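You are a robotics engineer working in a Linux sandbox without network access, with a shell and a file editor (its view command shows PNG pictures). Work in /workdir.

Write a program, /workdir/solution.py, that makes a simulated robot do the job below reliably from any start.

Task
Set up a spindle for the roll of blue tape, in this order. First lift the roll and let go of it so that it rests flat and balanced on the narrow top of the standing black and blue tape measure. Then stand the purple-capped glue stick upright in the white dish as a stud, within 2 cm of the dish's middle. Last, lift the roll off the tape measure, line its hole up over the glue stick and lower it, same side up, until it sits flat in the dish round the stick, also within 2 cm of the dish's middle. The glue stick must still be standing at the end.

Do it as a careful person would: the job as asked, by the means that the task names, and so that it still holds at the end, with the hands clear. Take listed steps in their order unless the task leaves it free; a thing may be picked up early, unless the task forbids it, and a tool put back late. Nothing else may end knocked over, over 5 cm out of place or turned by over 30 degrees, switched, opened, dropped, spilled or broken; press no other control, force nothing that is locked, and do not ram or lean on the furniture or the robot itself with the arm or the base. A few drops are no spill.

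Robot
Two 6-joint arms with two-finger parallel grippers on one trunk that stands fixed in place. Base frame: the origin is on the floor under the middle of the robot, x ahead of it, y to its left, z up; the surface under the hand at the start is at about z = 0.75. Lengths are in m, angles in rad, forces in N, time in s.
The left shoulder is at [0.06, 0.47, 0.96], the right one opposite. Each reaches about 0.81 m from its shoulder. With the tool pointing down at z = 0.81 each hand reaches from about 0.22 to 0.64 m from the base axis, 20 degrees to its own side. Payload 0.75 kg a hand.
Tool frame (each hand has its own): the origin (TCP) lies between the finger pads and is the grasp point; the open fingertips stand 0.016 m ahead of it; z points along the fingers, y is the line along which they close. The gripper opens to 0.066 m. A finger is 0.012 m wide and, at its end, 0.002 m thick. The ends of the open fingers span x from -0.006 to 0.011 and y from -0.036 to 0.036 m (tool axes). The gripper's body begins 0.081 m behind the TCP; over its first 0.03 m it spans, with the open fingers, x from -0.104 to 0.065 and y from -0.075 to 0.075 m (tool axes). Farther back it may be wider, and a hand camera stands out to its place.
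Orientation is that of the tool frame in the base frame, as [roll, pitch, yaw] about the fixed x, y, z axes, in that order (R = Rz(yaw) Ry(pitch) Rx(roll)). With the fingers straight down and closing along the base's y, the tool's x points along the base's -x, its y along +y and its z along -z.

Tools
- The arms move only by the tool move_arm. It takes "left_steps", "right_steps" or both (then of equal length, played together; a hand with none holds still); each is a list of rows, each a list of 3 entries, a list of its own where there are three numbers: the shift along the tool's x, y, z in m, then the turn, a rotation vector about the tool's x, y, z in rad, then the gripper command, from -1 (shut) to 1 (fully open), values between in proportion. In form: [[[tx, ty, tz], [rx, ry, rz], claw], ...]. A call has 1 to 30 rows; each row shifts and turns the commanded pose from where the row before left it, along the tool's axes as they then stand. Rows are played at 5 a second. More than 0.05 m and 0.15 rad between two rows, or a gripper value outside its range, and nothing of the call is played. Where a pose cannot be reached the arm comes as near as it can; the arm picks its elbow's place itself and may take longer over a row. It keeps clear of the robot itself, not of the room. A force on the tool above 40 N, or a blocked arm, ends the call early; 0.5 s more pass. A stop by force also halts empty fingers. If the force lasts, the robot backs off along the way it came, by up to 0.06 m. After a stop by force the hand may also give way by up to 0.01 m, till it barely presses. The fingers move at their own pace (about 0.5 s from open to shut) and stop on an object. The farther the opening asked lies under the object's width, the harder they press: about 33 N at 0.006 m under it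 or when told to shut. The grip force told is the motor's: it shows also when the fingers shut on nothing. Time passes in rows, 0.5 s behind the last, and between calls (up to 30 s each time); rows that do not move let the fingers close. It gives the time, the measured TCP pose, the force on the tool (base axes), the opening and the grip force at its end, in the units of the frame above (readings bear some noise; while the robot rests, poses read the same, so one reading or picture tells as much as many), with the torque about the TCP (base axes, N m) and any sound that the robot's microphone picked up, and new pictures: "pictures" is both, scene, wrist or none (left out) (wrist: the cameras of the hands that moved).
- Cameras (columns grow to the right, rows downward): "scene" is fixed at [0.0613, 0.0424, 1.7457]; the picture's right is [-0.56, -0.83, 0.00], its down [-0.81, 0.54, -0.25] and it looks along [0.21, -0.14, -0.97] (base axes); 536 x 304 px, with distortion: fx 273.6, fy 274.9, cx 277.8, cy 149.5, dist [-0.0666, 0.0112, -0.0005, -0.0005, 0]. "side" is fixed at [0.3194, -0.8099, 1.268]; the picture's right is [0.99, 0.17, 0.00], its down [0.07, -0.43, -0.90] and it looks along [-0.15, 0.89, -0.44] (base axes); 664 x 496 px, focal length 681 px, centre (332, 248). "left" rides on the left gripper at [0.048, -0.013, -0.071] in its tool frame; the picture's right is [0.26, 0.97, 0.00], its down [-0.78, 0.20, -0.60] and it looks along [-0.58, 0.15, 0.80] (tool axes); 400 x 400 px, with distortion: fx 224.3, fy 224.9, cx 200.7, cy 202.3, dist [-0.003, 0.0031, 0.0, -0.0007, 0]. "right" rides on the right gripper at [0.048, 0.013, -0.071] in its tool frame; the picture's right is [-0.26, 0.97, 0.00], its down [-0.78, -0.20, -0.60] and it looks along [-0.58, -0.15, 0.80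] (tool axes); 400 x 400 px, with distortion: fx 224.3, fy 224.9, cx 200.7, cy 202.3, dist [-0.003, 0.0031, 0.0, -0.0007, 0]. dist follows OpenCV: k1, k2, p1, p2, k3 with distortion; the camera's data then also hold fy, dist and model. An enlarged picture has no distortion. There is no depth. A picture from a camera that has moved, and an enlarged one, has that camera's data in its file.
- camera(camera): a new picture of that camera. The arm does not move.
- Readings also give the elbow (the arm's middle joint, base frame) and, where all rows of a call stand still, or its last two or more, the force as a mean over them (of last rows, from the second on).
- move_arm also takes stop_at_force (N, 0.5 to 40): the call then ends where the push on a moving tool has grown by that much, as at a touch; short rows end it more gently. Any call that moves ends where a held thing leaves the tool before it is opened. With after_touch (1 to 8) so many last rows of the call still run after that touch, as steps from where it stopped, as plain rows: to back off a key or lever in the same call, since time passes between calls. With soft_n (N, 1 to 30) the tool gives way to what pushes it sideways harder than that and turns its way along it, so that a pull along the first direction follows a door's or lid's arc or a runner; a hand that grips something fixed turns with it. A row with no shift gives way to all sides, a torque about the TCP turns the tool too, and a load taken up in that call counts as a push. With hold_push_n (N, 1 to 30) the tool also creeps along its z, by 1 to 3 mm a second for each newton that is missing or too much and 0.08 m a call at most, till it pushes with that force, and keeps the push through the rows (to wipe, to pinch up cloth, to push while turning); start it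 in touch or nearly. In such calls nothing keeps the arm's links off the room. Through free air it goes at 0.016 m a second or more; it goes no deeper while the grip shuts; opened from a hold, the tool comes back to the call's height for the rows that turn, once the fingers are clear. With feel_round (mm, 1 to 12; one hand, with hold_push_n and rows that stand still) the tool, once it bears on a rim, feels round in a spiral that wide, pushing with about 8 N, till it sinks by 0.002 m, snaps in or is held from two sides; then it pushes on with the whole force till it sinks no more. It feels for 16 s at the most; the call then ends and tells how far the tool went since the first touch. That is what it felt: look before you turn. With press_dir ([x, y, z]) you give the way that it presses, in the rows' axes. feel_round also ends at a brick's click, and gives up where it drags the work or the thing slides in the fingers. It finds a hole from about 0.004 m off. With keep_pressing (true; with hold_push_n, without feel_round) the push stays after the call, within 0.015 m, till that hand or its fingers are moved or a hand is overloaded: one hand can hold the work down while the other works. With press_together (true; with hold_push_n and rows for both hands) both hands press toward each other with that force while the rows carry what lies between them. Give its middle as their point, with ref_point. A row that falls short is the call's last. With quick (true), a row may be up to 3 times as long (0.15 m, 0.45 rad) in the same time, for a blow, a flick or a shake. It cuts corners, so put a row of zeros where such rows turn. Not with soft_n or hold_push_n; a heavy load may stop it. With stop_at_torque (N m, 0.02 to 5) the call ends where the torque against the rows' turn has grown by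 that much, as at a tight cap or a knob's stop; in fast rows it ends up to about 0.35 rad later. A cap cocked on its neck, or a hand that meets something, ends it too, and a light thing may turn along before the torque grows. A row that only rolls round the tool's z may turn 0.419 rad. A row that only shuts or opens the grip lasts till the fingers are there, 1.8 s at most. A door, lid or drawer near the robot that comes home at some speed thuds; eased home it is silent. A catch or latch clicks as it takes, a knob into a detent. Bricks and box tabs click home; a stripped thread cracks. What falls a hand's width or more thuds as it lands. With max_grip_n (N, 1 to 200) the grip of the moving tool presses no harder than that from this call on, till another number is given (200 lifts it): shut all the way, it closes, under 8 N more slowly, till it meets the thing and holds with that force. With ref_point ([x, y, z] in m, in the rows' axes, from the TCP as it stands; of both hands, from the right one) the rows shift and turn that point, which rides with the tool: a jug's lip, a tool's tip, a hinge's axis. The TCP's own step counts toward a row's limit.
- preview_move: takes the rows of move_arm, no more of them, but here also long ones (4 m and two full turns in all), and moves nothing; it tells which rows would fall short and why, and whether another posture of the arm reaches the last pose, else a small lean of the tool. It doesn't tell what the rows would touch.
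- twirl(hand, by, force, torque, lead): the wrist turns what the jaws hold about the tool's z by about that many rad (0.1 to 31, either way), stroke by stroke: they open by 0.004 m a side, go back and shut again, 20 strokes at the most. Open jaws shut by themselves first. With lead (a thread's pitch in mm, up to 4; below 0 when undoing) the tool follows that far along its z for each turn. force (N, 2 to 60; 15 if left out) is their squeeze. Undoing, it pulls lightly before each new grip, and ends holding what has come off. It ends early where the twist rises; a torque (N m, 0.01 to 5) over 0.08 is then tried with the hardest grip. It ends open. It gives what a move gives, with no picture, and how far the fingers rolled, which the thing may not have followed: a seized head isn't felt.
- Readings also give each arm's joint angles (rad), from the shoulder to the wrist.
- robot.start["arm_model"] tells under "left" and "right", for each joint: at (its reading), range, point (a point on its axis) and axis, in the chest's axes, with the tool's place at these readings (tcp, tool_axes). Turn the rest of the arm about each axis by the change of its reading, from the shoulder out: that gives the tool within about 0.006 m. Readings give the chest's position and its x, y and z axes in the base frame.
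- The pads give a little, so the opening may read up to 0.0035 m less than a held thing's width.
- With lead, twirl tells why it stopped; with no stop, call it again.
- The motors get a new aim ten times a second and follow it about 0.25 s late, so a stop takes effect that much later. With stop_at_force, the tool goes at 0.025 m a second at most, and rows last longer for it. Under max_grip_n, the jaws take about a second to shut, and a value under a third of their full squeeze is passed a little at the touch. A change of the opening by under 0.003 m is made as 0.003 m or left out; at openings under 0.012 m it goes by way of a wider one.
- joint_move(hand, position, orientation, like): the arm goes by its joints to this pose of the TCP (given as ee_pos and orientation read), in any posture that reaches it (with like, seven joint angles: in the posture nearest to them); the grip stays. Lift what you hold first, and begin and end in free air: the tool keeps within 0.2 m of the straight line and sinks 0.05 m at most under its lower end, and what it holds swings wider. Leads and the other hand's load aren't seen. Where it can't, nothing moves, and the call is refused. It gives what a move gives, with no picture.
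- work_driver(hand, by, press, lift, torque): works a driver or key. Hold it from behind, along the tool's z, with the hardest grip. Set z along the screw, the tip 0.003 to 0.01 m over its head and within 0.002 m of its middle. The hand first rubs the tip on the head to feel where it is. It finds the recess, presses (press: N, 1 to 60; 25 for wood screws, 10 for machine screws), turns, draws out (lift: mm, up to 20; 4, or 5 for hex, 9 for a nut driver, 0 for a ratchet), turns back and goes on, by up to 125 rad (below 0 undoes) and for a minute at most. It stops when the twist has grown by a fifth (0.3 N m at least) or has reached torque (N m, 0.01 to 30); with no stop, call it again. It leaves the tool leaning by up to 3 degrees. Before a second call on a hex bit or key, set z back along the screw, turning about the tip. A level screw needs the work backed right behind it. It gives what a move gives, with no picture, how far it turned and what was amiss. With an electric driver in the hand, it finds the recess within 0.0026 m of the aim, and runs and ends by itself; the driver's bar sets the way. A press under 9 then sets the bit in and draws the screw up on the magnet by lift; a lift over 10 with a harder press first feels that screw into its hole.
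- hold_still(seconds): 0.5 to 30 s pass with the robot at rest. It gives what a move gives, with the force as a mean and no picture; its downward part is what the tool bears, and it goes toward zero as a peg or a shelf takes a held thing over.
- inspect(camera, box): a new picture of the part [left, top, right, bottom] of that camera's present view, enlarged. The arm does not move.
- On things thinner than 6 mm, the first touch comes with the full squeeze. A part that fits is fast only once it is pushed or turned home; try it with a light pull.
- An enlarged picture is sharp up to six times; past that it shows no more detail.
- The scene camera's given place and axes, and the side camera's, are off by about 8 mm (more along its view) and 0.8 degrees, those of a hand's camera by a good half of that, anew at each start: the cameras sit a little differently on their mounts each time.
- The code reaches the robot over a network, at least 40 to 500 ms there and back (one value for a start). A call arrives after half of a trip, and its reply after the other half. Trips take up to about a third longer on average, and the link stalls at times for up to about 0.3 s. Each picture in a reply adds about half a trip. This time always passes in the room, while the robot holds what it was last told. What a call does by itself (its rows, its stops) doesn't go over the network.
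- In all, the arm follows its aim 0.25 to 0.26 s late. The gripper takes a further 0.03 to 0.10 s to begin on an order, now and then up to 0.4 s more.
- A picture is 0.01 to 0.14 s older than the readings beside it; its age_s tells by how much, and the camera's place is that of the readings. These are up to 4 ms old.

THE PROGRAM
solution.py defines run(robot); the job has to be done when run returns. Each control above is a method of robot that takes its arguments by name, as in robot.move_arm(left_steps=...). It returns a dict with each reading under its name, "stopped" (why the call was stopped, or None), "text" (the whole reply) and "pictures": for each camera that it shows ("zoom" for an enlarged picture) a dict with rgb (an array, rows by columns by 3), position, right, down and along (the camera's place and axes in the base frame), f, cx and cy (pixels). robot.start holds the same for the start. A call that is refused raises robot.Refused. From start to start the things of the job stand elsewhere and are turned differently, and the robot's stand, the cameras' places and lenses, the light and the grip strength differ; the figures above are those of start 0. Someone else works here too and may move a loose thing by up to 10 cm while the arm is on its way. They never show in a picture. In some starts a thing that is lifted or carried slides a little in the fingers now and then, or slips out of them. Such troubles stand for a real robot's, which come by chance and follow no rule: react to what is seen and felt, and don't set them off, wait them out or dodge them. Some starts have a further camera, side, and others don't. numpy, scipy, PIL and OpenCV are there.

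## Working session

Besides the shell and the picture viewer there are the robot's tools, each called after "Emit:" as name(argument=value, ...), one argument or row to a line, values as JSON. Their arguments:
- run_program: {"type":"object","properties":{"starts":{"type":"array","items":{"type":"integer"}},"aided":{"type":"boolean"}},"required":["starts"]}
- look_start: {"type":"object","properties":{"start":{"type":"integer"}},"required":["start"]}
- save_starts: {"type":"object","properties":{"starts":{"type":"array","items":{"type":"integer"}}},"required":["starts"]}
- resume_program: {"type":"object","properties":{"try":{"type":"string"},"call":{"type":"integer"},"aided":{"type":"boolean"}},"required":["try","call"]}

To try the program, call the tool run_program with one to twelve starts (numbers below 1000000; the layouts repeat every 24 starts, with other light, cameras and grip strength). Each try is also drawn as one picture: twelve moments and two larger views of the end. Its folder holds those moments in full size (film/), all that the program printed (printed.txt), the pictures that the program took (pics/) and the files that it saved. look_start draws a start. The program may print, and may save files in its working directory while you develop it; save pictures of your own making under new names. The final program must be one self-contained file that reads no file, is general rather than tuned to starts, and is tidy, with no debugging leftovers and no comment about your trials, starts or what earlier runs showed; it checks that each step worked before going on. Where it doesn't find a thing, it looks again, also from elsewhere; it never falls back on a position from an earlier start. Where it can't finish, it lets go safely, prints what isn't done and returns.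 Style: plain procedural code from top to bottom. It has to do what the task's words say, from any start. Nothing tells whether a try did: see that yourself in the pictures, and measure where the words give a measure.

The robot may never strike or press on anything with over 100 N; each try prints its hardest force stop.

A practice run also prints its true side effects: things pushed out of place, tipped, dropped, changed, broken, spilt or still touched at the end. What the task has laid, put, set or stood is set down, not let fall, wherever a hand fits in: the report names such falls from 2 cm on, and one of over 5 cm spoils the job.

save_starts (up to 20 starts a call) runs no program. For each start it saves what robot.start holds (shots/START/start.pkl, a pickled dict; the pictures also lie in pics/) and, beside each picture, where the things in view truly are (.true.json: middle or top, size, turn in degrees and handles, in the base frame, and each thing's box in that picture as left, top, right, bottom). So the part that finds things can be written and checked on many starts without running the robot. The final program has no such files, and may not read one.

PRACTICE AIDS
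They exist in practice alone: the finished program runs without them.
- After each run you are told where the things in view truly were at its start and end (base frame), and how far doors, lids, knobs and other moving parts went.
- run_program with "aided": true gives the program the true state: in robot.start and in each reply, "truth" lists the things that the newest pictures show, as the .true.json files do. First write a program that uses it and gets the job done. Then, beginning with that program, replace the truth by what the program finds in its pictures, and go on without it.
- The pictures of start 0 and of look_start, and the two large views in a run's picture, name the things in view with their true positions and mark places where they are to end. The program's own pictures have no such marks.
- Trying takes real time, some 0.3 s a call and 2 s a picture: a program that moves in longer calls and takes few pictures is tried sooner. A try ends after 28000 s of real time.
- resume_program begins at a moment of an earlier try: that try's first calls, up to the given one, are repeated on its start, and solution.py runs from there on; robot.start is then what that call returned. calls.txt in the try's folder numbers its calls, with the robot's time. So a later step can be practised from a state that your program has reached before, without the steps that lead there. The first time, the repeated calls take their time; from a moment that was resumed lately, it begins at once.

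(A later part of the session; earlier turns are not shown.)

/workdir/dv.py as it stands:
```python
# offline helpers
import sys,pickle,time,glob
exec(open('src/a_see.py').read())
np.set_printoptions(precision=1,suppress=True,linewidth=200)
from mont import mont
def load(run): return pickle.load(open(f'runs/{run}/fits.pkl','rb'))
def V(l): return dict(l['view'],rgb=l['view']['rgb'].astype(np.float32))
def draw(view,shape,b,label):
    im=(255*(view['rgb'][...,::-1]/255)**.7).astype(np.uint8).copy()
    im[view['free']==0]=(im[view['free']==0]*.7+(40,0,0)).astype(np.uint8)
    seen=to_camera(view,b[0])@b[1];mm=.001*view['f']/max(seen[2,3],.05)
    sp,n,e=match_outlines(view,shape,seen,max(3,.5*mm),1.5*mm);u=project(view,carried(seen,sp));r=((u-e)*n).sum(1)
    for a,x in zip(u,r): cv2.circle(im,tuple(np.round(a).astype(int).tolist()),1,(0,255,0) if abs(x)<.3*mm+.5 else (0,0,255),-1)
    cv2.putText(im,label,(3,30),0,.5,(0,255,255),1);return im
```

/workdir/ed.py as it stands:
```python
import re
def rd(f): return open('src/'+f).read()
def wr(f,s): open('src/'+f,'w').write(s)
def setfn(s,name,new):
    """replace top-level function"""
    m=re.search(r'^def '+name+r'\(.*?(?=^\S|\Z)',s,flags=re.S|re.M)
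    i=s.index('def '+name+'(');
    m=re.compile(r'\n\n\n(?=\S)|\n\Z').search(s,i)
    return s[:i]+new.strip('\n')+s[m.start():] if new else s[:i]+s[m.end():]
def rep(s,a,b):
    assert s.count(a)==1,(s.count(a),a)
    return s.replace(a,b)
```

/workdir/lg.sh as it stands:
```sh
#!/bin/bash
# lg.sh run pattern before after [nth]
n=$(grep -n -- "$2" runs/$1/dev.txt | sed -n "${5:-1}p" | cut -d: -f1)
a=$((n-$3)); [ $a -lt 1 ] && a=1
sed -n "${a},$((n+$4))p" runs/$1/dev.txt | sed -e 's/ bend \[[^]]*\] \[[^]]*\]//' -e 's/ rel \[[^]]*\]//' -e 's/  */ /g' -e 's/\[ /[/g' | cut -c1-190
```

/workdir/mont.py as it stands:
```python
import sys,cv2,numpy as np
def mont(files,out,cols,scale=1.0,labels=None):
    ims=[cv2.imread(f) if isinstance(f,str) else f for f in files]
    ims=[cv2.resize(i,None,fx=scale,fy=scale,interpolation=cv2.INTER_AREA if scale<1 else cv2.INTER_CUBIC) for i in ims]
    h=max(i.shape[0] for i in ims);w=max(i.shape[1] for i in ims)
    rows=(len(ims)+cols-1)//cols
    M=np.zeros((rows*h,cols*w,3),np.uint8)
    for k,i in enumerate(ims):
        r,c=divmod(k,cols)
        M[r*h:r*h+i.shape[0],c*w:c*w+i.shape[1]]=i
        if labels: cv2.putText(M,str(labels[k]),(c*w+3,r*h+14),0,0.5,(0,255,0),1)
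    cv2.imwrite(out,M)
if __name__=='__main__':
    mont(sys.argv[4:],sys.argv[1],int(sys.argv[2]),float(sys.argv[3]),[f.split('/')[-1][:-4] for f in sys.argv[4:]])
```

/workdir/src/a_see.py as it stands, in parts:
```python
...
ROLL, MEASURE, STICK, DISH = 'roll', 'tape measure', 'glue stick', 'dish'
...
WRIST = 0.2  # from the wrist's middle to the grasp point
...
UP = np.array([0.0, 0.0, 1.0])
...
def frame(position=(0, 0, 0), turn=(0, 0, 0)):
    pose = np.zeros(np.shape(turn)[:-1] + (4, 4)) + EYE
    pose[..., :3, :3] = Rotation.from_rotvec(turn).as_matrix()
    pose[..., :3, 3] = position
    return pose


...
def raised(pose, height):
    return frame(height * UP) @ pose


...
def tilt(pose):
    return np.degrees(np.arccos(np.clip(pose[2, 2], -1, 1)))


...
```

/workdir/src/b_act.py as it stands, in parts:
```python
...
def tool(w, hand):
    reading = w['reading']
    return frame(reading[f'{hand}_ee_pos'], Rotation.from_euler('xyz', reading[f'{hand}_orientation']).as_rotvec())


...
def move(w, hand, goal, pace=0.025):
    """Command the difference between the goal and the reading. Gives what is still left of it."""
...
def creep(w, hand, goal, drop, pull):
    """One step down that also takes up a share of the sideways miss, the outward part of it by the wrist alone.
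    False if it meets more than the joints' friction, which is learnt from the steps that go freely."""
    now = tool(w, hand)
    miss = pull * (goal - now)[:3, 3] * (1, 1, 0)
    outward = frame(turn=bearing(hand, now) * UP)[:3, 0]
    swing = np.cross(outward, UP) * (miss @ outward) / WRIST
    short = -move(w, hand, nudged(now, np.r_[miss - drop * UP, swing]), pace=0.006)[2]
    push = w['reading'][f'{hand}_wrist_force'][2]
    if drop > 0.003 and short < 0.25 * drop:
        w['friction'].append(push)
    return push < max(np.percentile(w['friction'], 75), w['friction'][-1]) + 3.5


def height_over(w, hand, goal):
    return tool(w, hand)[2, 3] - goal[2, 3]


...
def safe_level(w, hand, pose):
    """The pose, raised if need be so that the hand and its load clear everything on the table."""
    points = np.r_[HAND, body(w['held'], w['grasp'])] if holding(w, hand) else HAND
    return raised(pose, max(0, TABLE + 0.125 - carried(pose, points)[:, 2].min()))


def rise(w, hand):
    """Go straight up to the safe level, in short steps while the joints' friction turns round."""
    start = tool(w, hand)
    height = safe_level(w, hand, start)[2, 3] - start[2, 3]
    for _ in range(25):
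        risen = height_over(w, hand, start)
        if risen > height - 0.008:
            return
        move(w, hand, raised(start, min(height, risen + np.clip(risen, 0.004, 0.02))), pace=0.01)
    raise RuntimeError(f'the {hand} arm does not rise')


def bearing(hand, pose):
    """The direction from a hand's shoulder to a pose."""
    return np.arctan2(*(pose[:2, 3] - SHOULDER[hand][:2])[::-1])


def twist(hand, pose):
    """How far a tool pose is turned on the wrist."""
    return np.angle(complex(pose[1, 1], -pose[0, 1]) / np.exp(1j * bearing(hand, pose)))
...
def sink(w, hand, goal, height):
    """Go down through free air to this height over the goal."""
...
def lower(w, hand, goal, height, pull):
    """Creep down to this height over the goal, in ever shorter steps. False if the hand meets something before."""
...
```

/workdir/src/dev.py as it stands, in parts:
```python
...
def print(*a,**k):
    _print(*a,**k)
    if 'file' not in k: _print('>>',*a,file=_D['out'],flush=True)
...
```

Emit:
run_program(
  starts=[14],
  aided=true,
)

```text
start 14: the program ran to its end; ended at 172 s after 157 calls; force stops 0; side effects: none; picture: runs/020_start14/film.png
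truly, at the start (base frame, m): insulating tape middle [0.311, 0.009, 0.759], turned 74.0 degrees; tape measure middle [0.433, 0.076, 0.783], turned -65.0 degrees; glue stick middle [0.425, -0.353, 0.798], turned -145.0 degrees; trinket dish middle [0.299, -0.238, 0.762], turned -50.0 degrees; scale hook middle [0.531, -0.033, 0.757], turned to -0.1 degrees (shut -100.0, open 100.0); spool of fishing line middle [0.365, -0.541, 0.76], turned -90.0 degrees; battery lid middle [0.6, -0.034, 0.778], turned to -0.0 degrees (shut 0.0, open 120.0); scale power button middle [0.649, -0.017, 0.78], slid to -0.0 (shut 0.0, open 0.002); scale zero button middle [0.648, -0.035, 0.78], slid to -0.0 (shut 0.0, open 0.002); scale unit button middle [0.648, -0.052, 0.78], slid to -0.0 (shut 0.0, open 0.002); fish scale middle [0.655, -0.035, 0.764], turned -91.0 degrees; shad lure middle [0.634, 0.181, 0.757], turned -99.0 degrees; small link pack middle [0.667, 0.116, 0.754], turned -77.0 degrees; link pack lid middle [0.703, 0.121, 0.76], turned to -0.0 degrees (shut 0.0, open 170.0)
truly, at the end (base frame, m): insulating tape middle [0.311, 0.009, 0.759], turned 74.0 degrees; tape measure middle [0.433, 0.076, 0.783], turned -65.0 degrees; glue stick middle [0.425, -0.353, 0.798], turned -145.0 degrees; trinket dish middle [0.299, -0.238, 0.762], turned -50.0 degrees; shad lure middle [0.634, 0.181, 0.757], turned -99.0 degrees; small link pack middle [0.667, 0.116, 0.754], turned -77.0 degrees; scale hook middle [0.531, -0.033, 0.757], turned to -0.1 degrees (shut -100.0, open 100.0); link pack lid middle [0.703, 0.121, 0.76], turned to -0.0 degrees (shut 0.0, open 170.0); battery lid middle [0.6, -0.034, 0.778], turned to -0.0 degrees (shut 0.0, open 120.0); scale power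 button middle [0.649, -0.017, 0.78], slid to -0.0 (shut 0.0, open 0.002); perch lure middle [0.721, 0.266, 0.757], turned -81.0 degrees; scale zero button middle [0.648, -0.035, 0.78], slid to -0.0 (shut 0.0, open 0.002); spool of fishing line middle [0.365, -0.541, 0.76], turned -90.0 degrees; fish scale middle [0.655, -0.035, 0.764], turned -91.0 degrees; scale unit button middle [0.648, -0.052, 0.78], slid to -0.0 (shut 0.0, open 0.002); earphone lead middle [0.692, 0.376, 0.751]
truly, parts that move: scale hook turns from -100 (shut) to 100 (open) degrees: -0.1 at the start, -0.1 to -0.1 on the way, -0.1 at the end; battery lid turns from 0 (shut) to 120 (open) degrees: -0 at the start, -0 to -0 on the way, -0 at the end; scale power button slides from 0 (shut) to 2 (open) mm: -0 at the start, -0 to -0 on the way, -0 at the end; scale zero button slides from 0 (shut) to 2 (open) mm: -0 at the start, -0 to -0 on the way, -0 at the end; scale unit button slides from 0 (shut) to 2 (open) mm: -0 at the start, -0 to -0 on the way, -0 at the end; link pack lid turns from 0 (shut) to 170 (open) degrees: -0 at the start, -0 to -0 on the way, -0 at the end; lamp shade turns from -35 (shut) to 50 (open) degrees: -0 at the start, -0 to -0 on the way, -0 at the end
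```

```bash
cd /workdir && cat > up.py <<'E'
exec(open('dv.py').read())
D=pickle.load(open(sys.argv[1]+'/g.pkl','rb'));O=D['out'];prev=None;n=0
if len(sys.argv)>2: print(D['start']['arm_model']['left'])
for i,o in enumerate(O):
    r=o['r']
    if o['tag'][0]=='up':
        if prev['tag'][0]!='up':
            n+=1;p0=np.array(prev['r']['left_ee_pos']);q0=np.array(prev['r']['left_joint angles']);k=0
            b=np.arctan2(p0[1]-.47,p0[0]-.06);H=frame(turn=b*UP)[:3,:3];print('---',o['tag'],'F0',H.T@prev['r']['left_wrist_force'])
        k+=1
        if k<=11: print(k,H.T@(np.array(r['left_ee_pos'])-p0)*1e3,np.round((np.array(r['left_joint angles'])-q0)*1e3).astype(int)[[0,1,3,4,5,6]],H.T@r['left_wrist_force'],np.round(H.T@r['left_torque'],2).tolist())
    prev=o
E
python3 up.py runs/020_start14 1
```

```text
{'at': [1.00845, 0.83008, 0.0, 0.53215, 0.00262, 1.7935, 1.00566], 'range': [[-3.05433, 3.05433], [-1.81514, 1.22173], [0.0, 0.0], [0.03491, 3.10669], [-3.05433, 3.05433], [-1.8326, 2.19911], [-3.05433, 3.05433]], 'point': [[0.06, 0.47, -0.0481], [0.06, 0.47, 0.0], [0.06, 0.47, 0.0], [0.1995, 0.2487, 0.1585], [0.3038, 0.0832, 0.1999], [0.356, 0.0004, 0.2206], [0.355, 0.0015, 0.1159]], 'axis': [[0.0, 0.0, -1.0], [0.846, 0.5332, 0.0], [0.0, 0.0, 0.0], [0.846, 0.5332, 0.0], [-0.5217, 0.8276, -0.2071], [0.8463, 0.5328, -0.0026], [0.0097, -0.0105, 0.9999]], 'slides': [False, False, False, False, False, False, False], 'tcp': [0.3541, 0.0025, 0.0209], 'tool_axes': [[-1.0, 0.0025, 0.0089], [0.0026, 0.9999, 0.0105], [-0.0089, 0.0105, -0.9999]]}
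--- ('up', 0.23) F0 [ 1.4 -0.6  8.6]
1 [-2.3  0.4  0.1] [-2  0  0  0 11 -1] [ 2.3 -1.3 -3.6] [-0.0, -0.4, 0.01]
2 [-4.3  0.3 -0.2] [-2  0  0  0 19 -1] [-0.9 -0.8 -7.7] [-0.0, -0.39, 0.02]
3 [-6.6  0.4  1. ] [-2 -3 -2  0 33 -1] [ -0.   -0.5 -11.9] [-0.03, -0.41, 0.05]
4 [-7.   0.7  3.9] [ -3 -12  -5   0  47  -5] [  0.4  -1.7 -10.6] [-0.0, -0.4, 0.06]
5 [-6.4  0.8  6.8] [ -3 -17 -12   0  60  -5] [ -0.1  -0.3 -11.9] [-0.04, -0.43, 0.01]
6 [-6.5  0.8  9.7] [ -3 -26 -16   0  72  -5] [ -0.2  -0.9 -11.3] [-0.01, -0.42, 0.0]
7 [-5.7  0.7 12.1] [ -3 -29 -21   0  80  -5] [  0.3  -0.1 -11.2] [-0.01, -0.42, 0.01]
8 [-5.6  1.  15.4] [ -3 -38 -28   0  96  -5] [  0.3  -1.3 -11.5] [-0.01, -0.42, 0.01]
9 [-5.9  0.6 18.8] [ -3 -47 -33   0 112  -5] [ -0.3  -0.4 -11.9] [0.01, -0.4, 0.03]
10 [-6.   0.8 21.2] [ -3 -52 -37   0 121  -5] [  0.1   0.2 -11.8] [0.0, -0.41, 0.03]
11 [-5.9  0.8 24.2] [ -3 -59 -43   0 135  -5] [  0.3  -0.1 -12.3] [0.01, -0.45, 0.05]
--- ('up', 0.23) F0 [ 1.7 -1.5  7.8]
1 [-1.3  0.1 -0.1] [ 0  0  0  0  5 -2] [-0.7  0.5 -1.4] [0.08, -0.39, -0.03]
2 [-4.3  0.1 -0.1] [ 0  0  0  0 19 -2] [-2.6 -0.9 -5.2] [0.06, -0.38, -0.04]
3 [-5.5  0.4  0.9] [-2  0 -5  0 35 -3] [-1.7 -1.4 -9.1] [0.07, -0.4, 0.0]
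4 [-5.9  0.3  2.8] [-2 -4 -8  0 49 -3] [ -0.5  -1.1 -11. ] [0.08, -0.39, 0.0]
5 [-5.9  0.5  5.8] [ -2 -13 -14   0  61  -3] [ -0.2  -1.  -11.9] [0.08, -0.4, -0.01]
6 [-6.2  0.5  9. ] [ -2 -20 -19   0  75  -3] [ -0.   -1.  -10.9] [0.08, -0.4, -0.02]
7 [-6.2  0.6 12. ] [ -2 -28 -22   0  87  -3] [  0.6   1.5 -11.4] [0.08, -0.4, -0.05]
8 [-6.4  0.3 14.7] [ -2 -37 -28   0 100  -3] [  0.2   0.9 -10.3] [0.08, -0.38, -0.05]
9 [-5.8  0.5 17.4] [ -2 -41 -35   0 110  -3] [ -0.5  -0.7 -11.3] [0.08, -0.4, -0.05]
10 [-5.3  0.4 20.2] [ -2 -46 -40   0 122  -3] [  1.5   2.  -10.2] [0.08, -0.42, -0.09]
11 [-6.7  0.5 23.8] [ -2 -58 -43   0 138  -3] [  1.6   1.2 -11.1] [0.08, -0.4, -0.04]
--- ('up', 0.36) F0 [2.8 1.3 6.1]
1 [-0.2 -0.  -0.2] [0 0 2 0 0 0] [-0.5  0.9  0.8] [0.1, -0.39, -0.05]
2 [-1.9 -0.1  0. ] [0 1 2 0 8 0] [-1.7  0.  -2.4] [0.07, -0.41, -0.09]
3 [-4.  -0.5 -0.2] [ 1  1  0  0 19  0] [-7.8  1.2 -5.3] [0.03, -0.4, -0.05]
4 [-4.3 -1.1  1.2] [ 3  1 -3  0 29  2] [-6.   1.1 -5.9] [0.08, -0.42, -0.1]
5 [-3.7 -1.1  2.5] [  3   1 -10   0  38   2] [-4.1  0.4 -6.9] [0.08, -0.44, -0.07]
6 [-5.1 -1.2  3.3] [  3   0 -12   0  49   2] [ -1.4   0.4 -10. ] [0.09, -0.4, -0.05]
7 [-5.6 -1.2  5.7] [  3  -4 -15   0  59   2] [-0.8 -0.6 -9.5] [0.07, -0.4, -0.03]
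8 [-4.3 -1.2  9.7] [  3  -7 -24   0  73   2] [ -1.9  -0.3 -10.4] [0.05, -0.43, -0.04]
9 [-4.1 -1.1 12. ] [  3 -12 -29   0  80   2] [ -1.4   0.3 -10. ] [0.04, -0.43, -0.03]
10 [-3.8 -1.2 14.8] [  3 -16 -34   0  89   2] [-0.7  0.4 -9.8] [0.07, -0.44, -0.03]
11 [-4.2 -1.1 17.4] [  3 -21 -36   0  97   2] [-0.7 -0.1 -9.7] [0.04, -0.41, -0.01]
--- ('up', 0.36) F0 [ 2.3 -0.6  6.7]
1 [-0.4 -0.  -0.3] [0 0 2 0 0 0] [2.1 1.  1.7] [0.07, -0.41, -0.09]
2 [-2.6 -0.1 -0.4] [ 0  0  2  0 10  0] [ 4.1  0.2 -1.1] [0.02, -0.4, 0.0]
3 [-4.1  0.2 -0.2] [ 0  0  2  0 19  0] [ 1.4 -0.4 -4.5] [0.02, -0.42, -0.02]
4 [-5.9 -0.  -0.2] [ 0  0  2  0 28  0] [-3.2 -0.8 -7.4] [0.01, -0.43, -0.01]
5 [-6.6  0.4  0.9] [-2  0 -4  0 38 -2] [-3.2 -1.  -8.9] [0.04, -0.46, -0.01]
6 [-7.   0.2  1.8] [-2  0 -5  0 47 -2] [ -1.6  -0.7 -10.2] [0.05, -0.41, 0.0]
7 [-6.9  0.3  5.9] [ -2  -7 -11   0  57  -2] [-1.4 -0.1 -9.8] [0.06, -0.43, -0.03]
8 [-5.6  0.3  8.3] [ -2  -8 -19   0  68  -2] [-2.  -0.3 -9.6] [0.07, -0.44, -0.05]
9 [-5.6  0.3 12. ] [ -2 -15 -25   0  82  -2] [-1.   1.6 -9.4] [0.02, -0.42, -0.03]
10 [-6.2  0.1 14.6] [ -2 -22 -26   0  87  -2] [-0.5  1.  -9.9] [0.05, -0.39, -0.07]
11 [-6.4  0.1 18.4] [ -2 -29 -30   0  99  -2] [-1.  -1.4 -9. ] [0.05, -0.45, -0.03]
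--- ('up', 0.5) F0 [-0.3 -1.8  5.7]
1 [-0.6  0.7 -0.6] [-2  0  0  1  2  0] [-10.2  -1.    0.9] [0.08, -0.37, -0.02]
2 [-1.3  1.3 -1.1] [-2  0  0  1  9 -2] [-9.1 -0.9 -0.9] [0.06, -0.41, -0.03]
3 [-3.1  1.3 -1.3] [-4  0 -1  1 16 -2] [-9.8 -0.6 -3.3] [0.09, -0.4, -0.01]
4 [-3.2  1.3 -0.7] [-4  0 -5  1 25 -2] [-9.5 -0.4 -5.7] [0.05, -0.43, -0.03]
5 [-3.8  1.3 -0.2] [-4  0 -8  1 33 -2] [-7.8 -0.7 -6.2] [0.08, -0.4, -0.03]
6 [-3.7  1.3  0.8] [ -4   0 -12   1  42  -2] [-5.9 -0.4 -7. ] [0.06, -0.38, -0.02]
7 [-4.1  1.4  1. ] [ -4   0 -14   1  46  -2] [-0.7 -0.5 -7.2] [0.06, -0.41, -0.01]
8 [-4.9  1.6  1.6] [ -4   0 -17   1  56  -2] [ -2.5  -0.5 -10.4] [0.04, -0.4, -0.05]
9 [-4.8  1.5  3.4] [ -4  -2 -22   1  66  -2] [ -1.9  -0.4 -10.2] [0.08, -0.4, -0.03]
10 [-4.2  1.6  7.2] [ -4  -7 -29   1  77  -2] [-1.4 -1.1 -9.5] [0.1, -0.4, -0.03]
11 [-4.5  1.9  9.6] [ -4 -11 -29   1  82  -4] [-1.4 -1.7 -9.5] [0.11, -0.41, -0.02]
--- ('up', 0.5) F0 [ 3.8 -0.4  4.9]
1 [-0.7 -0.1 -1. ] [ 0  0  3  0 -2  0] [2.7 0.4 0.7] [0.01, -0.35, -0.04]
2 [-2.8 -0.1 -2. ] [ 0  0  3 -2  9  0] [-2.  -0.1 -0.2] [0.03, -0.42, -0.03]
3 [-5.4 -0.4 -3. ] [ 0  2  3  0 21  1] [-9.4 -0.4 -3.6] [0.07, -0.37, -0.04]
4 [-5.8 -0.5 -2.9] [ 0  2  1  0 26  1] [-9.6  0.8 -5. ] [0.04, -0.41, -0.02]
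5 [-6.  -0.8 -1.6] [ 0  2 -4  0 37  1] [-7.3 -0.4 -6.4] [0.05, -0.43, -0.07]
6 [-6.4 -0.7 -1. ] [ 0  0 -7  0 47  1] [-5.3  0.3 -7.5] [0.07, -0.42, 0.0]
7 [-6.  -1.1  0.4] [  2   0 -14   0  56   1] [-1.   0.7 -8.6] [0.01, -0.4, -0.08]
8 [-7.  -1.   1.2] [  2   0 -16   0  65   1] [-0.6  0.5 -9.3] [0.05, -0.43, -0.04]
9 [-7.1 -1.2  3.9] [  2  -5 -20   0  75   1] [-0.7 -0.  -9.3] [0.04, -0.4, -0.04]
10 [-6.5 -1.1  7.8] [  2  -8 -26   0  85   1] [-2.  -0.1 -9.6] [0.09, -0.41, -0.04]
11 [-5.8 -1.1 10.1] [  2 -10 -32   0  92   1] [-1.6 -0.3 -9.4] [0.07, -0.4, -0.03]
```

```bash
cd /workdir && cat > src/probe.py <<'E'

import pickle
np.set_printoptions(precision=1, suppress=True, linewidth=200)
def run(robot):
    w = dict(robot=robot, reading=robot.start, claw=dict(left=1,right=1), bend={}, pose={}, held=None, friction=[6.0], done=0)
    hand='left';out=[]
    for r,lean in ((0.23,0),(0.36,0),(0.5,0.35)):
        b=-0.6;g=frame((0.06+r*np.cos(b),0.47+r*np.sin(b),0.87),(0,0,b))@frame(turn=(0,np.pi-lean,0));H=frame(turn=b*UP)[:3,:3]
        for h,k,pull in ((0.003,0.68,0.8),(0.003,0.5,0.8),(0.002,0.5,0.8),(0.003,0.6,0.5),(0.004,0.5,0.6)):
            for _ in range(2): move(w,hand,raised(g,0.05))
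            sink(w,hand,g,0.014);lower(w,hand,g,0,0.6)
            start=tool(w,hand);stuck=1;path=[]
            for i in range(25):
                before=height_over(w,hand,start)
                if before>0.014: break
                creep(w,hand,frame(H[:,0]*k*h*stuck/pull)@start,-h,pull)
                stuck=np.clip(1-(height_over(w,hand,start)-before)/h,0,1)
                path.append(H.T@(tool(w,hand)-start)[:3,3]*1e3)
            out.append((r,h,k,pull,np.array(path)))
    pickle.dump(out,open('g.pkl','wb'))
E
cat src/a_see.py src/b_act.py src/probe.py > solution.py
```

```text
(no output)
```

Emit:
run_program(
  starts=[14,9],
  aided=true,
)

```text
start 14: the program ran to its end; ended at 339 s after 314 calls; force stops 0; side effects: none; picture: runs/021_start14/film.png
truly, at the start (base frame, m): insulating tape middle [0.311, 0.009, 0.759], turned 74.0 degrees; tape measure middle [0.433, 0.076, 0.783], turned -65.0 degrees; glue stick middle [0.425, -0.353, 0.798], turned -145.0 degrees; trinket dish middle [0.299, -0.238, 0.762], turned -50.0 degrees; scale hook middle [0.531, -0.033, 0.757], turned to -0.1 degrees (shut -100.0, open 100.0); spool of fishing line middle [0.365, -0.541, 0.76], turned -90.0 degrees; battery lid middle [0.6, -0.034, 0.778], turned to -0.0 degrees (shut 0.0, open 120.0); scale power button middle [0.649, -0.017, 0.78], slid to -0.0 (shut 0.0, open 0.002); scale zero button middle [0.648, -0.035, 0.78], slid to -0.0 (shut 0.0, open 0.002); scale unit button middle [0.648, -0.052, 0.78], slid to -0.0 (shut 0.0, open 0.002); fish scale middle [0.655, -0.035, 0.764], turned -91.0 degrees; shad lure middle [0.634, 0.181, 0.757], turned -99.0 degrees; small link pack middle [0.667, 0.116, 0.754], turned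 -77.0 degrees; link pack lid middle [0.703, 0.121, 0.76], turned to -0.0 degrees (shut 0.0, open 170.0)
truly, at the end (base frame, m): insulating tape middle [0.311, 0.009, 0.759], turned 74.0 degrees; tape measure middle [0.433, 0.076, 0.783], turned -65.0 degrees; glue stick middle [0.425, -0.353, 0.798], turned -145.0 degrees; trinket dish middle [0.299, -0.238, 0.762], turned -50.0 degrees; shad lure middle [0.634, 0.181, 0.757], turned -99.0 degrees; small link pack middle [0.667, 0.116, 0.754], turned -77.0 degrees; scale hook middle [0.531, -0.033, 0.757], turned to -0.1 degrees (shut -100.0, open 100.0); link pack lid middle [0.703, 0.121, 0.76], turned to -0.0 degrees (shut 0.0, open 170.0); battery lid middle [0.6, -0.034, 0.778], turned to -0.0 degrees (shut 0.0, open 120.0); scale power button middle [0.649, -0.017, 0.78], slid to -0.0 (shut 0.0, open 0.002); perch lure middle [0.721, 0.266, 0.757], turned -81.0 degrees; scale zero button middle [0.648, -0.035, 0.78], slid to -0.0 (shut 0.0, open 0.002); spool of fishing line middle [0.365, -0.541, 0.76], turned -90.0 degrees; fish scale middle [0.655, -0.035, 0.764], turned -91.0 degrees; scale unit button middle [0.648, -0.052, 0.78], slid to -0.0 (shut 0.0, open 0.002); earphone lead middle [0.692, 0.376, 0.751]
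truly, parts that move: scale hook turns from -100 (shut) to 100 (open) degrees: -0.1 at the start, -0.1 to -0.1 on the way, -0.1 at the end; battery lid turns from 0 (shut) to 120 (open) degrees: -0 at the start, -0 to -0 on the way, -0 at the end; scale power button slides from 0 (shut) to 2 (open) mm: -0 at the start, -0 to -0 on the way, -0 at the end; scale zero button slides from 0 (shut) to 2 (open) mm: -0 at the start, -0 to -0 on the way, -0 at the end; scale unit button slides from 0 (shut) to 2 (open) mm: -0 at the start, -0 to -0 on the way, -0 at the end; link pack lid turns from 0 (shut) to 170 (open) degrees: -0 at the start, -0 to -0 on the way, -0 at the end

start 9: the program ran to its end; ended at 269 s after 317 calls; force stops 0; side effects: none; picture: runs/021_start9/film.png
truly, at the start (base frame, m): insulating tape middle [0.276, 0.187, 0.759], turned 152.0 degrees; tape measure middle [0.224, 0.345, 0.783], turned 62.0 degrees; glue stick middle [0.444, -0.096, 0.798], turned 5.0 degrees; trinket dish middle [0.293, -0.012, 0.762], turned -55.0 degrees; battery lid catch middle [0.413, 0.344, 0.778], turned to -0.0 degrees (shut 0.0, open 30.0); battery lid middle [0.413, 0.365, 0.778], turned to -0.0 degrees (shut 0.0, open 120.0); load stem middle [0.39, 0.342, 0.764], slid to -0.0 (shut -0.001, open 0.006); scale unit button middle [0.46, 0.386, 0.78], slid to -0.0 (shut 0.0, open 0.002); scale ring middle [0.383, 0.335, 0.764], turned to 15.1 degrees (shut -100.0, open 100.0); scale zero button middle [0.448, 0.398, 0.78], slid to -0.0 (shut 0.0, open 0.002); scale power button middle [0.436, 0.411, 0.78], slid to -0.0 (shut 0.0, open 0.002); scale hook middle [0.363, 0.316, 0.757], turned to -0.1 degrees (shut -100.0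, open 100.0); fish scale middle [0.452, 0.403, 0.764], turned -46.0 degrees; computer mouse middle [0.601, 0.357, 0.771], turned -35.0 degrees; scroll wheel middle [0.615, 0.377, 0.774], turned to 0.0 degrees (shut 0.0, open 360.0); mouse pad middle [0.604, 0.329, 0.751], turned -45.0 degrees
truly, at the end (base frame, m): insulating tape middle [0.276, 0.187, 0.759], turned 152.0 degrees; tape measure middle [0.224, 0.345, 0.783], turned 62.0 degrees; glue stick middle [0.444, -0.096, 0.798], turned 5.0 degrees; trinket dish middle [0.293, -0.012, 0.762], turned -55.0 degrees; battery lid catch middle [0.413, 0.344, 0.778], turned to -0.0 degrees (shut 0.0, open 30.0); scale ring middle [0.383, 0.335, 0.764], turned to 15.1 degrees (shut -100.0, open 100.0); scale hook middle [0.363, 0.316, 0.757], turned to -0.1 degrees (shut -100.0, open 100.0); load stem middle [0.39, 0.342, 0.764], slid to -0.0 (shut -0.001, open 0.006); battery lid middle [0.413, 0.365, 0.778], turned to -0.0 degrees (shut 0.0, open 120.0); scale unit button middle [0.46, 0.386, 0.78], slid to -0.0 (shut 0.0, open 0.002); mouse pad middle [0.604, 0.329, 0.751], turned -45.0 degrees; scale zero button middle [0.448, 0.398, 0.78], slid to -0.0 (shut 0.0, open 0.002); computer mouse middle [0.601, 0.357, 0.771], turned -35.0 degrees; scale power button middle [0.436, 0.411, 0.78], slid to -0.0 (shut 0.0, open 0.002); fish scale middle [0.452, 0.403, 0.764], turned -46.0 degrees; scroll wheel middle [0.615, 0.377, 0.774], turned to 0.0 degrees (shut 0.0, open 360.0)
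truly, parts that move: battery lid catch turns from 0 (shut) to 30 (open) degrees: -0 at the start, -0 to -0 on the way, -0 at the end; battery lid turns from 0 (shut) to 120 (open) degrees: -0 at the start, -0 to -0 on the way, -0 at the end; load stem slides from -1 (shut) to 6 (open) mm: -0 at the start, -0 to -0 on the way, -0 at the end; scale unit button slides from 0 (shut) to 2 (open) mm: -0 at the start, -0 to -0 on the way, -0 at the end; scale ring turns from -100 (shut) to 100 (open) degrees: 15.1 at the start, 15.1 to 15.1 on the way, 15.1 at the end; scale zero button slides from 0 (shut) to 2 (open) mm: -0 at the start, -0 to -0 on the way, -0 at the end; scale power button slides from 0 (shut) to 2 (open) mm: -0 at the start, -0 to -0 on the way, -0 at the end; scale hook turns from -100 (shut) to 100 (open) degrees: -0.1 at the start, -0.1 to -0.1 on the way, -0.1 at the end
```

```bash
cd /workdir && python3 - <<'E'
exec(open('dv.py').read())
for f in sorted(glob.glob('runs/021*/g.pkl')):
    for r,h,k,pull,p in pickle.load(open(f,'rb')):
        print(r,h,k,pull,'n',len(p),'rad %.1f %.1f tan %.1f'%(p[:,0].min(),p[:,0].max(),abs(p[:,1]).max()),' '.join('%.0f'%x for x in p[:,0]))
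E
```

```text
0.23 0.003 0.68 0.8 n 8 rad -1.1 1.8 tan 0.6 -1 -1 0 2 1 -1 0 0
0.23 0.003 0.5 0.8 n 9 rad -0.7 1.3 tan 1.3 -0 -1 0 1 -1 0 0 1 0
0.23 0.002 0.5 0.8 n 12 rad -1.3 1.2 tan 0.6 -0 -1 -1 -1 0 0 1 1 -1 -0 0 -1
0.23 0.003 0.6 0.5 n 8 rad -1.2 1.2 tan 0.9 0 -1 -1 1 1 1 0 -1
0.23 0.004 0.5 0.6 n 6 rad -0.9 1.5 tan 1.0 0 -1 1 1 -0 1
0.36 0.003 0.68 0.8 n 11 rad -0.4 2.1 tan 0.9 -0 -0 0 1 2 2 1 2 0 -0 0
0.36 0.003 0.5 0.8 n 10 rad -0.9 1.5 tan 0.4 0 -1 -1 0 1 1 0 -1 0 0
0.36 0.002 0.5 0.8 n 15 rad -0.5 1.6 tan 0.6 -0 0 -0 -0 -0 0 1 -1 -0 2 1 -0 0 0 0
0.36 0.003 0.6 0.5 n 10 rad -0.2 2.6 tan 0.8 -0 -0 0 0 1 3 3 2 1 1
0.36 0.004 0.5 0.6 n 8 rad -0.0 1.6 tan 0.5 -0 0 0 2 1 1 1 1
0.5 0.003 0.68 0.8 n 13 rad -0.2 2.3 tan 1.1 0 1 2 2 1 1 2 2 1 1 1 0 -0
0.5 0.003 0.5 0.8 n 13 rad -0.7 1.6 tan 0.6 -1 -1 1 1 1 2 1 1 1 1 0 -0 -1
0.5 0.002 0.5 0.8 n 20 rad -0.8 1.1 tan 1.2 -0 -0 0 1 -0 0 1 1 0 1 1 1 1 1 1 -1 0 0 -0 0
0.5 0.003 0.6 0.5 n 13 rad 0.1 2.8 tan 0.7 0 1 2 2 1 2 2 3 2 2 2 0 1
0.5 0.004 0.5 0.6 n 10 rad -0.2 2.8 tan 1.2 -0 -0 0 1 3 3 2 1 1 0
0.23 0.003 0.68 0.8 n 8 rad -0.6 2.6 tan 0.6 -1 -0 1 3 1 0 -0 -0
0.23 0.003 0.5 0.8 n 8 rad -0.9 1.2 tan 0.4 -1 -1 -1 1 1 0 -0 0
0.23 0.002 0.5 0.8 n 12 rad -0.6 0.7 tan 0.4 -1 -1 -0 -0 0 1 0 0 0 -0 0 0
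0.23 0.003 0.6 0.5 n 9 rad -0.7 1.9 tan 0.5 0 -0 -1 2 1 0 1 1 0
0.23 0.004 0.5 0.6 n 6 rad -1.7 2.0 tan 0.5 -1 -2 1 2 0 0
0.36 0.003 0.68 0.8 n 11 rad -0.7 2.3 tan 0.4 0 0 1 2 2 2 1 1 1 0 -1
0.36 0.003 0.5 0.8 n 11 rad -0.7 2.1 tan 0.6 -0 0 0 1 2 1 -0 1 1 -1 0
0.36 0.002 0.5 0.8 n 15 rad -1.0 1.3 tan 1.0 0 0 -0 -0 -0 0 1 1 0 0 1 1 -1 0 1
0.36 0.003 0.6 0.5 n 11 rad 0.0 2.3 tan 0.9 0 0 0 0 1 2 2 1 0 1 1
0.36 0.004 0.5 0.6 n 8 rad -0.2 1.9 tan 0.9 -0 0 1 2 1 2 1 0
0.5 0.003 0.68 0.8 n 13 rad -0.3 2.1 tan 0.8 1 1 2 2 2 1 2 1 2 2 1 -0 1
0.5 0.003 0.5 0.8 n 13 rad -0.5 1.9 tan 1.2 1 0 0 0 2 1 1 2 1 1 1 -1 0
0.5 0.002 0.5 0.8 n 19 rad -1.4 1.5 tan 0.6 1 1 -0 -0 0 1 1 1 1 1 -1 0 1 0 1 0 -0 0 0
0.5 0.003 0.6 0.5 n 13 rad -0.1 2.7 tan 0.7 1 1 1 1 2 2 2 3 2 2 2 -0 1
0.5 0.004 0.5 0.6 n 10 rad -0.1 2.0 tan 0.7 -0 0 1 2 2 1 2 2 2 0
```

```bash
cd /workdir && python3 - <<'E'
exec(open('ed.py').read())
s=rd('b_act.py')
s=setfn(s,'rise','''
def rise(w, hand):
    """Go straight up to the safe level. Till the friction of shoulder and elbow has turned round, the wrist alone
    follows and swings the hand inward, so the first steps are short and aim outward."""
    start = tool(w, hand)
    height, stuck = safe_level(w, hand, start)[2, 3] - start[2, 3], 1.0
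    for _ in range(45):
        risen = height_over(w, hand, start)
        if risen > height - 0.008:
            return
        step = 0.0025 if risen < 0.017 < height - 0.008 else min(0.02, height - risen)
        creep(w, hand, frame(0.5 * step * stuck * outward(hand, start)) @ start, -step, pull=0.8)
        stuck = np.clip(1 - (height_over(w, hand, start) - risen) / step, 0, 1)
    raise RuntimeError(f'the {hand} arm does not rise')


def outward(hand, pose):
    return frame(turn=bearing(hand, pose) * UP)[:3, 0]
''')
s=rep(s,'''    outward = frame(turn=bearing(hand, now) * UP)[:3, 0]
    swing = np.cross(outward, UP) * (miss @ outward) / WRIST
''','''    swing = np.cross(outward(hand, now), UP) * (miss @ outward(hand, now)) / WRIST
''')
wr('b_act.py',s)
E
cat > tmbias.py <<'E'
exec(open('dv.py').read())
rows=[]
for pat in sys.argv[1:]:
  for f in sorted(glob.glob(pat+'/fits.pkl')):
    L=pickle.load(open(f,'rb'));g=None;chain=[]
    for l in L:
        if l['who']=='check_grasp' and l['share']>.55: g=l['post'][1]
        if l['name']==MEASURE and l['who']=='follow' and l['share']>.55: chain.append((l,g))
        if l['who']=='confirm' and chain:
            E=[]
            for c,g in chain[-3:]:
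                T=c['truth'];r=T['insulating tape'];m=T['tape measure']
                hand=c['view']['base']@c['post'][0];est=(hand@g-c['post'][1])[:3,3];tru=np.array(r['centre'])-m['centre']
                E.append(est-tru)
            e=np.mean(E,0)*1e3;M=frame(turn=np.radians(m['yaw'])*UP)[:3,:3]
            ray=c['post'][1][:3,3]-(hand@c['view']['mount'])[:3,3];a=np.arctan2(ray[1],ray[0]);H=frame(turn=a*UP)[:3,:3]
            dy=(np.degrees(np.arctan2(c['post'][1][1,0],c['post'][1][0,0]))-m['yaw']+180)%360-180
            print(f.split('/')[1].ljust(12),'lean %2.0f'%(180-tilt(g)),'view az in TM %4.0f'%((np.degrees(a)-m['yaw']+180)%360-180),'q %.2f'%c['share'],'err TM',M.T@e,'err ray',(H.T@e)[:2],'dyaw %.0f'%dy);chain=[]
E
python3 tmbias.py 'runs/014*' 'runs/018*'
```

```text
014_start1   lean  4 view az in TM  -31 q 0.93 err TM [-0.3  0.2 -2. ] err ray [-0.4  0. ] dyaw 0
014_start10  lean 19 view az in TM  122 q 0.88 err TM [-0.7  1.5 -1.6] err ray [ 1.6 -0.2] dyaw 1
014_start11  lean  3 view az in TM  134 q 0.82 err TM [-0.8  1.8 -2. ] err ray [ 1.8 -0.7] dyaw 1
014_start12  lean  5 view az in TM   81 q 0.94 err TM [ 0.2  1.3 -1.5] err ray [1.3 0. ] dyaw -1
014_start13  lean 25 view az in TM  110 q 0.83 err TM [-0.3  1.6 -2. ] err ray [ 1.6 -0.2] dyaw -1
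014_start14  lean 10 view az in TM   31 q 0.85 err TM [-0.   1.5 -1.7] err ray [0.7 1.3] dyaw 0
014_start15  lean  0 view az in TM   -3 q 0.80 err TM [ 0.   0.9 -1.6] err ray [-0.   0.9] dyaw 0
014_start9   lean  1 view az in TM  -86 q 0.77 err TM [-0.2  0.7 -1.1] err ray [-0.7 -0.1] dyaw 1
014_start9   lean  1 view az in TM  -88 q 0.72 err TM [-0.6  0.8 -1.4] err ray [-0.8 -0.6] dyaw 0
018_start10  lean 20 view az in TM  121 q 0.88 err TM [-0.3  1.8 -1.6] err ray [ 1.7 -0.6] dyaw 0
018_start14  lean 25 view az in TM   28 q 0.86 err TM [ 1.2  1.7 -3.3] err ray [1.8 0.9] dyaw 1
018_start14  lean 10 view az in TM   31 q 0.91 err TM [ 0.1  0.9 -1.8] err ray [0.5 0.7] dyaw -0
018_start16  lean  0 view az in TM  163 q 0.81 err TM [-0.4  1.3 -2.1] err ray [ 0.8 -1.2] dyaw 0
018_start16  lean 25 view az in TM  156 q 0.86 err TM [-0.6  0.3 -1.8] err ray [ 0.7 -0. ] dyaw 1
018_start16  lean 25 view az in TM  157 q 0.87 err TM [-1.2  0.5 -1.5] err ray [1.4 0. ] dyaw 1
018_start9   lean  9 view az in TM  -15 q 0.89 err TM [-0.1  0.3 -1.8] err ray [-0.2  0.2] dyaw 1
```

```bash
cd /workdir && ./lg.sh 018_start14 "DEMOTED" 24 0 | grep -v " W " | cut -c1-170; echo; ./lg.sh 018_start14 "dish is not where it was" 16 0 | cut -c1-170
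```

```text
c308 t330 rise l at [275.9 -20.9 768.5] err [-2.8 0.4 -3. ] rot [0. 0.9 0.2] gap 66.0 F [-3.8 -0.9 -2.4]
c309 t330 rise l at [277.4 -24.2 769.8] err [0.8 0.4 -2.7] rot [0.1 0. -0.1] gap 66.0 F [12.8 1.7 -5. ]
c310 t332 rise l at [277.4 -24.9 771.7] err [1.5 0.1 -2.1] rot [0.1 -0.2 0. ] gap 66.0 F [19.6 1.2 -9.3]
c311 t332 rise l at [276.7 -23.4 776.2] err [-0.2 0.1 0.2] rot [0.1 -0.3 0. ] gap 66.0 F [22.3 0.9 -8.4]
c312 t334 rise l at [274.2 -19.8 780.7] err [-4.5 -0.8 -4.3] rot [-0.1 0.9 -0.1] gap 66.0 F [-0.9 0.1 -8.2]
c313 t335 rise l at [276. -24.1 794.1] err [0.2 -0.8 0.1] rot [-0.3 0.5 -0.2] gap 66.0 F [6.9 -1.3 -7.6]
c314 t336 rise l at [279.6 -25.6 816.8] err [3. 1.9 2.7] rot [0.1 -0.9 0.3] gap 66.0 F [14.6 -0.3 -5.5]
c315 t338 rise l at [276.3 -20.2 833.2] err [-3.3 1. -3.6] rot [0.1 0.4 0.1] gap 66.0 F [-3.2 -0. -9.1]
c316 t339 rise l at [275.4 -23.2 852.6] err [-0.9 -1. -0.6] rot [0. 0.4 -0.2] gap 66.0 F [-1.8 -0.1 -8.6]
c317 t341 rise l at [275.9 -25. 873.8] err [1. -1.3 1.2] rot [-0. -0.3 0.1] gap 66.0 F [3. -1.3 -7.5]
c318 t342 rise l at [275.9 -22.5 892.6] err [-1.3 -0.3 -0.8] rot [-0.1 -0.2 -0. ] gap 66.0 F [-1.5 -0.7 -9.3]
 fit120 c319 confirm roll q=0.98 pose [268.3 -20.1 761.1] tilt 1.4 d [2.8 -1.8 -0.3] T[319] [270. -35. 759.] tilt 0 yaw 21.0
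>> roll put on None: off [-1.7 -0.1 1.6] mm, tilt 1.4
c320 t348 travel l at [299.5 496.6 1029.6] err [-0.9 -3.3 -0.4] rot [-2.9 0.1 0.1] gap 66.0 F [-4.1 -1.5 -8.4]
 fit121 c322 search dish q=0.85 pose [309.4 -252.4 761.9] tilt 0.1 d [0.6 -2.5 19.5] T[322] [299. -238. 762.] tilt 0 yaw -50.0
 fit122 c322 search dish q=0.89 pose [332.4 -246.8 761.9] tilt 0.0 d [25.1 15.7 15.3] T[322] [299. -238. 762.] tilt 0 yaw -50.0
 fit123 c322 search dish q=0.83 pose [305.7 -235.8 761.9] tilt 0.1 d [14.8 -22.5 24.8] T[322] [299. -238. 762.] tilt 0 yaw -50.0
 fit124 c323 search glue stick q=0.89 pose [306.1 -247.3 806. ] tilt 0.0 d [0.6 2.4 2.2] T[323] [299. -238. 806.] tilt 0 yaw -127.0
 fit125 c323 search glue stick q=0.89 pose [311. -259.3 806. ] tilt 0.0 d [-6.4 16.5 2.8] T[323] [299. -238. 806.] tilt 0 yaw -127.0
 fit126 c323 search glue stick q=0.92 pose [303.8 -236.1 798.5] tilt 0.0 d [10.2 -11.5 0.5] T[323] [299. -238. 806.] tilt 0 yaw -127.0
 fit127 c324 search roll q=0.90 pose [278.9 -43.3 759.5] tilt 0.0 d [1. -1.1 2.8] T[324] [270. -35. 759.] tilt 0 yaw 21.0
 fit128 c325 search tape measure q=0.84 pose [438.8 63.8 783. ] tilt 0.2 d [2. 0.7 0.5] T[325] [432. 77. 783.] tilt 1 yaw -65.0
 fit129 c325 search tape measure q=0.23 pose [471.1 56.5 783. ] tilt 0.0 d [1.5 -2.1 0.8] T[325] [432. 77. 783.] tilt 1 yaw -65.0
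 fit130 c325 search tape measure q=0.19 pose [465.2 31.2 783. ] tilt 0.0 d [1.8 -4. 1.1] T[325] [432. 77. 783.] tilt 1 yaw -65.0
>> DEMOTED 2 0

c441 t473 rise r at [296.2 -234. 814.7] err [-3.2 0.1 -3.9] rot [0. 0.9 -0. ] gap 23.5 F [4.3 1.3 -5.5]
c442 t474 rise r at [295.4 -235.8 815. ] err [-5. -0.6 -3.7] rot [0.2 1.5 0.1] gap 23.5 F [-1.5 0.8 -8.1]
c443 t475 rise r at [298.5 -231.7 819.4] err [0.1 0.1 0.4] rot [0.1 0.1 -0.5] gap 23.5 F [-2.3 -0.2 -9. ]
c444 t476 rise r at [300.2 -229.9 824.3] err [2.5 0.1 0. ] rot [-0. -0.8 -0.2] gap 23.5 F [2.3 -0.5 -10. ]
c445 t477 rise r at [296.4 -232.6 833.6] err [-2.1 0.9 -0.5] rot [0. 0.1 0.4] gap 23.5 F [-0.4 0.7 -9.7]
c446 t478 rise r at [298.7 -232.6 851.6] err [-0.4 -0.7 -1.1] rot [-0.2 0.2 -0. ] gap 23.5 F [-2.7 0.8 -9.6]
c447 t480 rise r at [300.2 -230.7 871.6] err [2. -0.4 0. ] rot [-0.1 0.2 0.1] gap 23.5 F [-2.1 0.1 -10.1]
c448 t481 rise r at [298.7 -231.5 892.6] err [0.4 0.1 1. ] rot [0.1 -0.5 -0.1] gap 23.5 F [2.5 0.6 -7.9]
c449 t482 rise r at [297.9 -233.4 910.1] err [-1.6 -0.7 -2.5] rot [0. 0.3 -0. ] gap 23.5 F [-1.5 -0.8 -10.5]
c450 t484 rise r at [299.5 -231.7 930.5] err [0.8 -0.6 0.4] rot [0.1 0.2 0.1] gap 23.5 F [-1.3 -0.8 -10.5]
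 fit170 c451 check_grasp glue stick q=0.93 pose [1.1 -0.2 6.1] tilt 178.9 d [-0.1 0. -0.1] T[451] [300. -237. 923.] tilt 0 yaw -128.0
c452 t486 travel r at [313.9 -216.2 940.7] err [0.5 0.4 10.6] rot [0. -1.8 0.4] gap 23.5 F [-14.1 0.4 -3.6]
 fit171 c453 check_grasp glue stick q=0.90 pose [1. -0.2 6.3] tilt 179.0 d [-0.1 0. 0.1] T[453] [314. -222. 933.] tilt 1 yaw -135.0
 fit172 c455 search dish q=0.99 pose [296. -226.5 761.9] tilt 0.0 d [0.1 -1. 8.4] T[455] [299. -238. 762.] tilt 0 yaw -50.0
 fit173 c455 search dish q=1.00 pose [301.3 -226.5 761.9] tilt 0.0 d [11.7 8.5 8.2] T[455] [299. -238. 762.] tilt 0 yaw -50.0
 fit174 c455 search dish q=0.99 pose [295. -233.8 761.9] tilt 0.0 d [-15.5 13.3 8.7] T[455] [299. -238. 762.] tilt 0 yaw -50.0
>> Setback: the dish is not where it was.
```

```bash
cd /workdir && grep -n "search glue stick" runs/018_start16/dev.txt | awk -F: '$1>1050' | sed -e 's/ bend \[[^]]*\] \[[^]]*\]//' -e 's/ rel \[[^]]*\]//' -e 's/ d \[[^]]*\]//' -e 's/  */ /g' | awk '{split($7,a,"="); if (a[2]>0.42) print}' | cut -c1-150 | head -30; grep -n ">>" runs/018_start16/dev.txt | tail -14 | cut -c1-100
```

```text
1292: fit722 c942 search glue stick q=0.47 pose [454.7 -81.9 798.5] tilt 0.0 T[942] [490. -67. 779.] tilt 112 yaw -107.0
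1381: fit805 c979 search glue stick q=0.56 pose [477.3 -64.9 762. ] tilt 90.0 T[979] [490. -67. 779.] tilt 112 yaw -107.0
662:>> glue stick put on dish: off [-0.2  1.7  0.2] mm, tilt 1.0
672:>> roll by left cost 1.25 lean 25
762:>> touch False at -0.3
781:>> Setback: the glue stick is not where it should be.
925:>> Setback: the glue stick is not to be found.
1068:>> Setback: the glue stick is not to be found.
1215:>> Setback: the glue stick is not to be found.
1361:>> Setback: the glue stick is not to be found.
1389:>> DEMOTED 2 0
1390:>> roll by left cost 1.49 lean 25
1458:>> touch False at -0.6
1471:>> roll put on tape measure: off [-0.6  0.9 -1.8] mm, tilt 0.8
1473:>> Not done: putting the glue stick on the dish.
1474:>> Not done: putting the roll on the glue stick.
```

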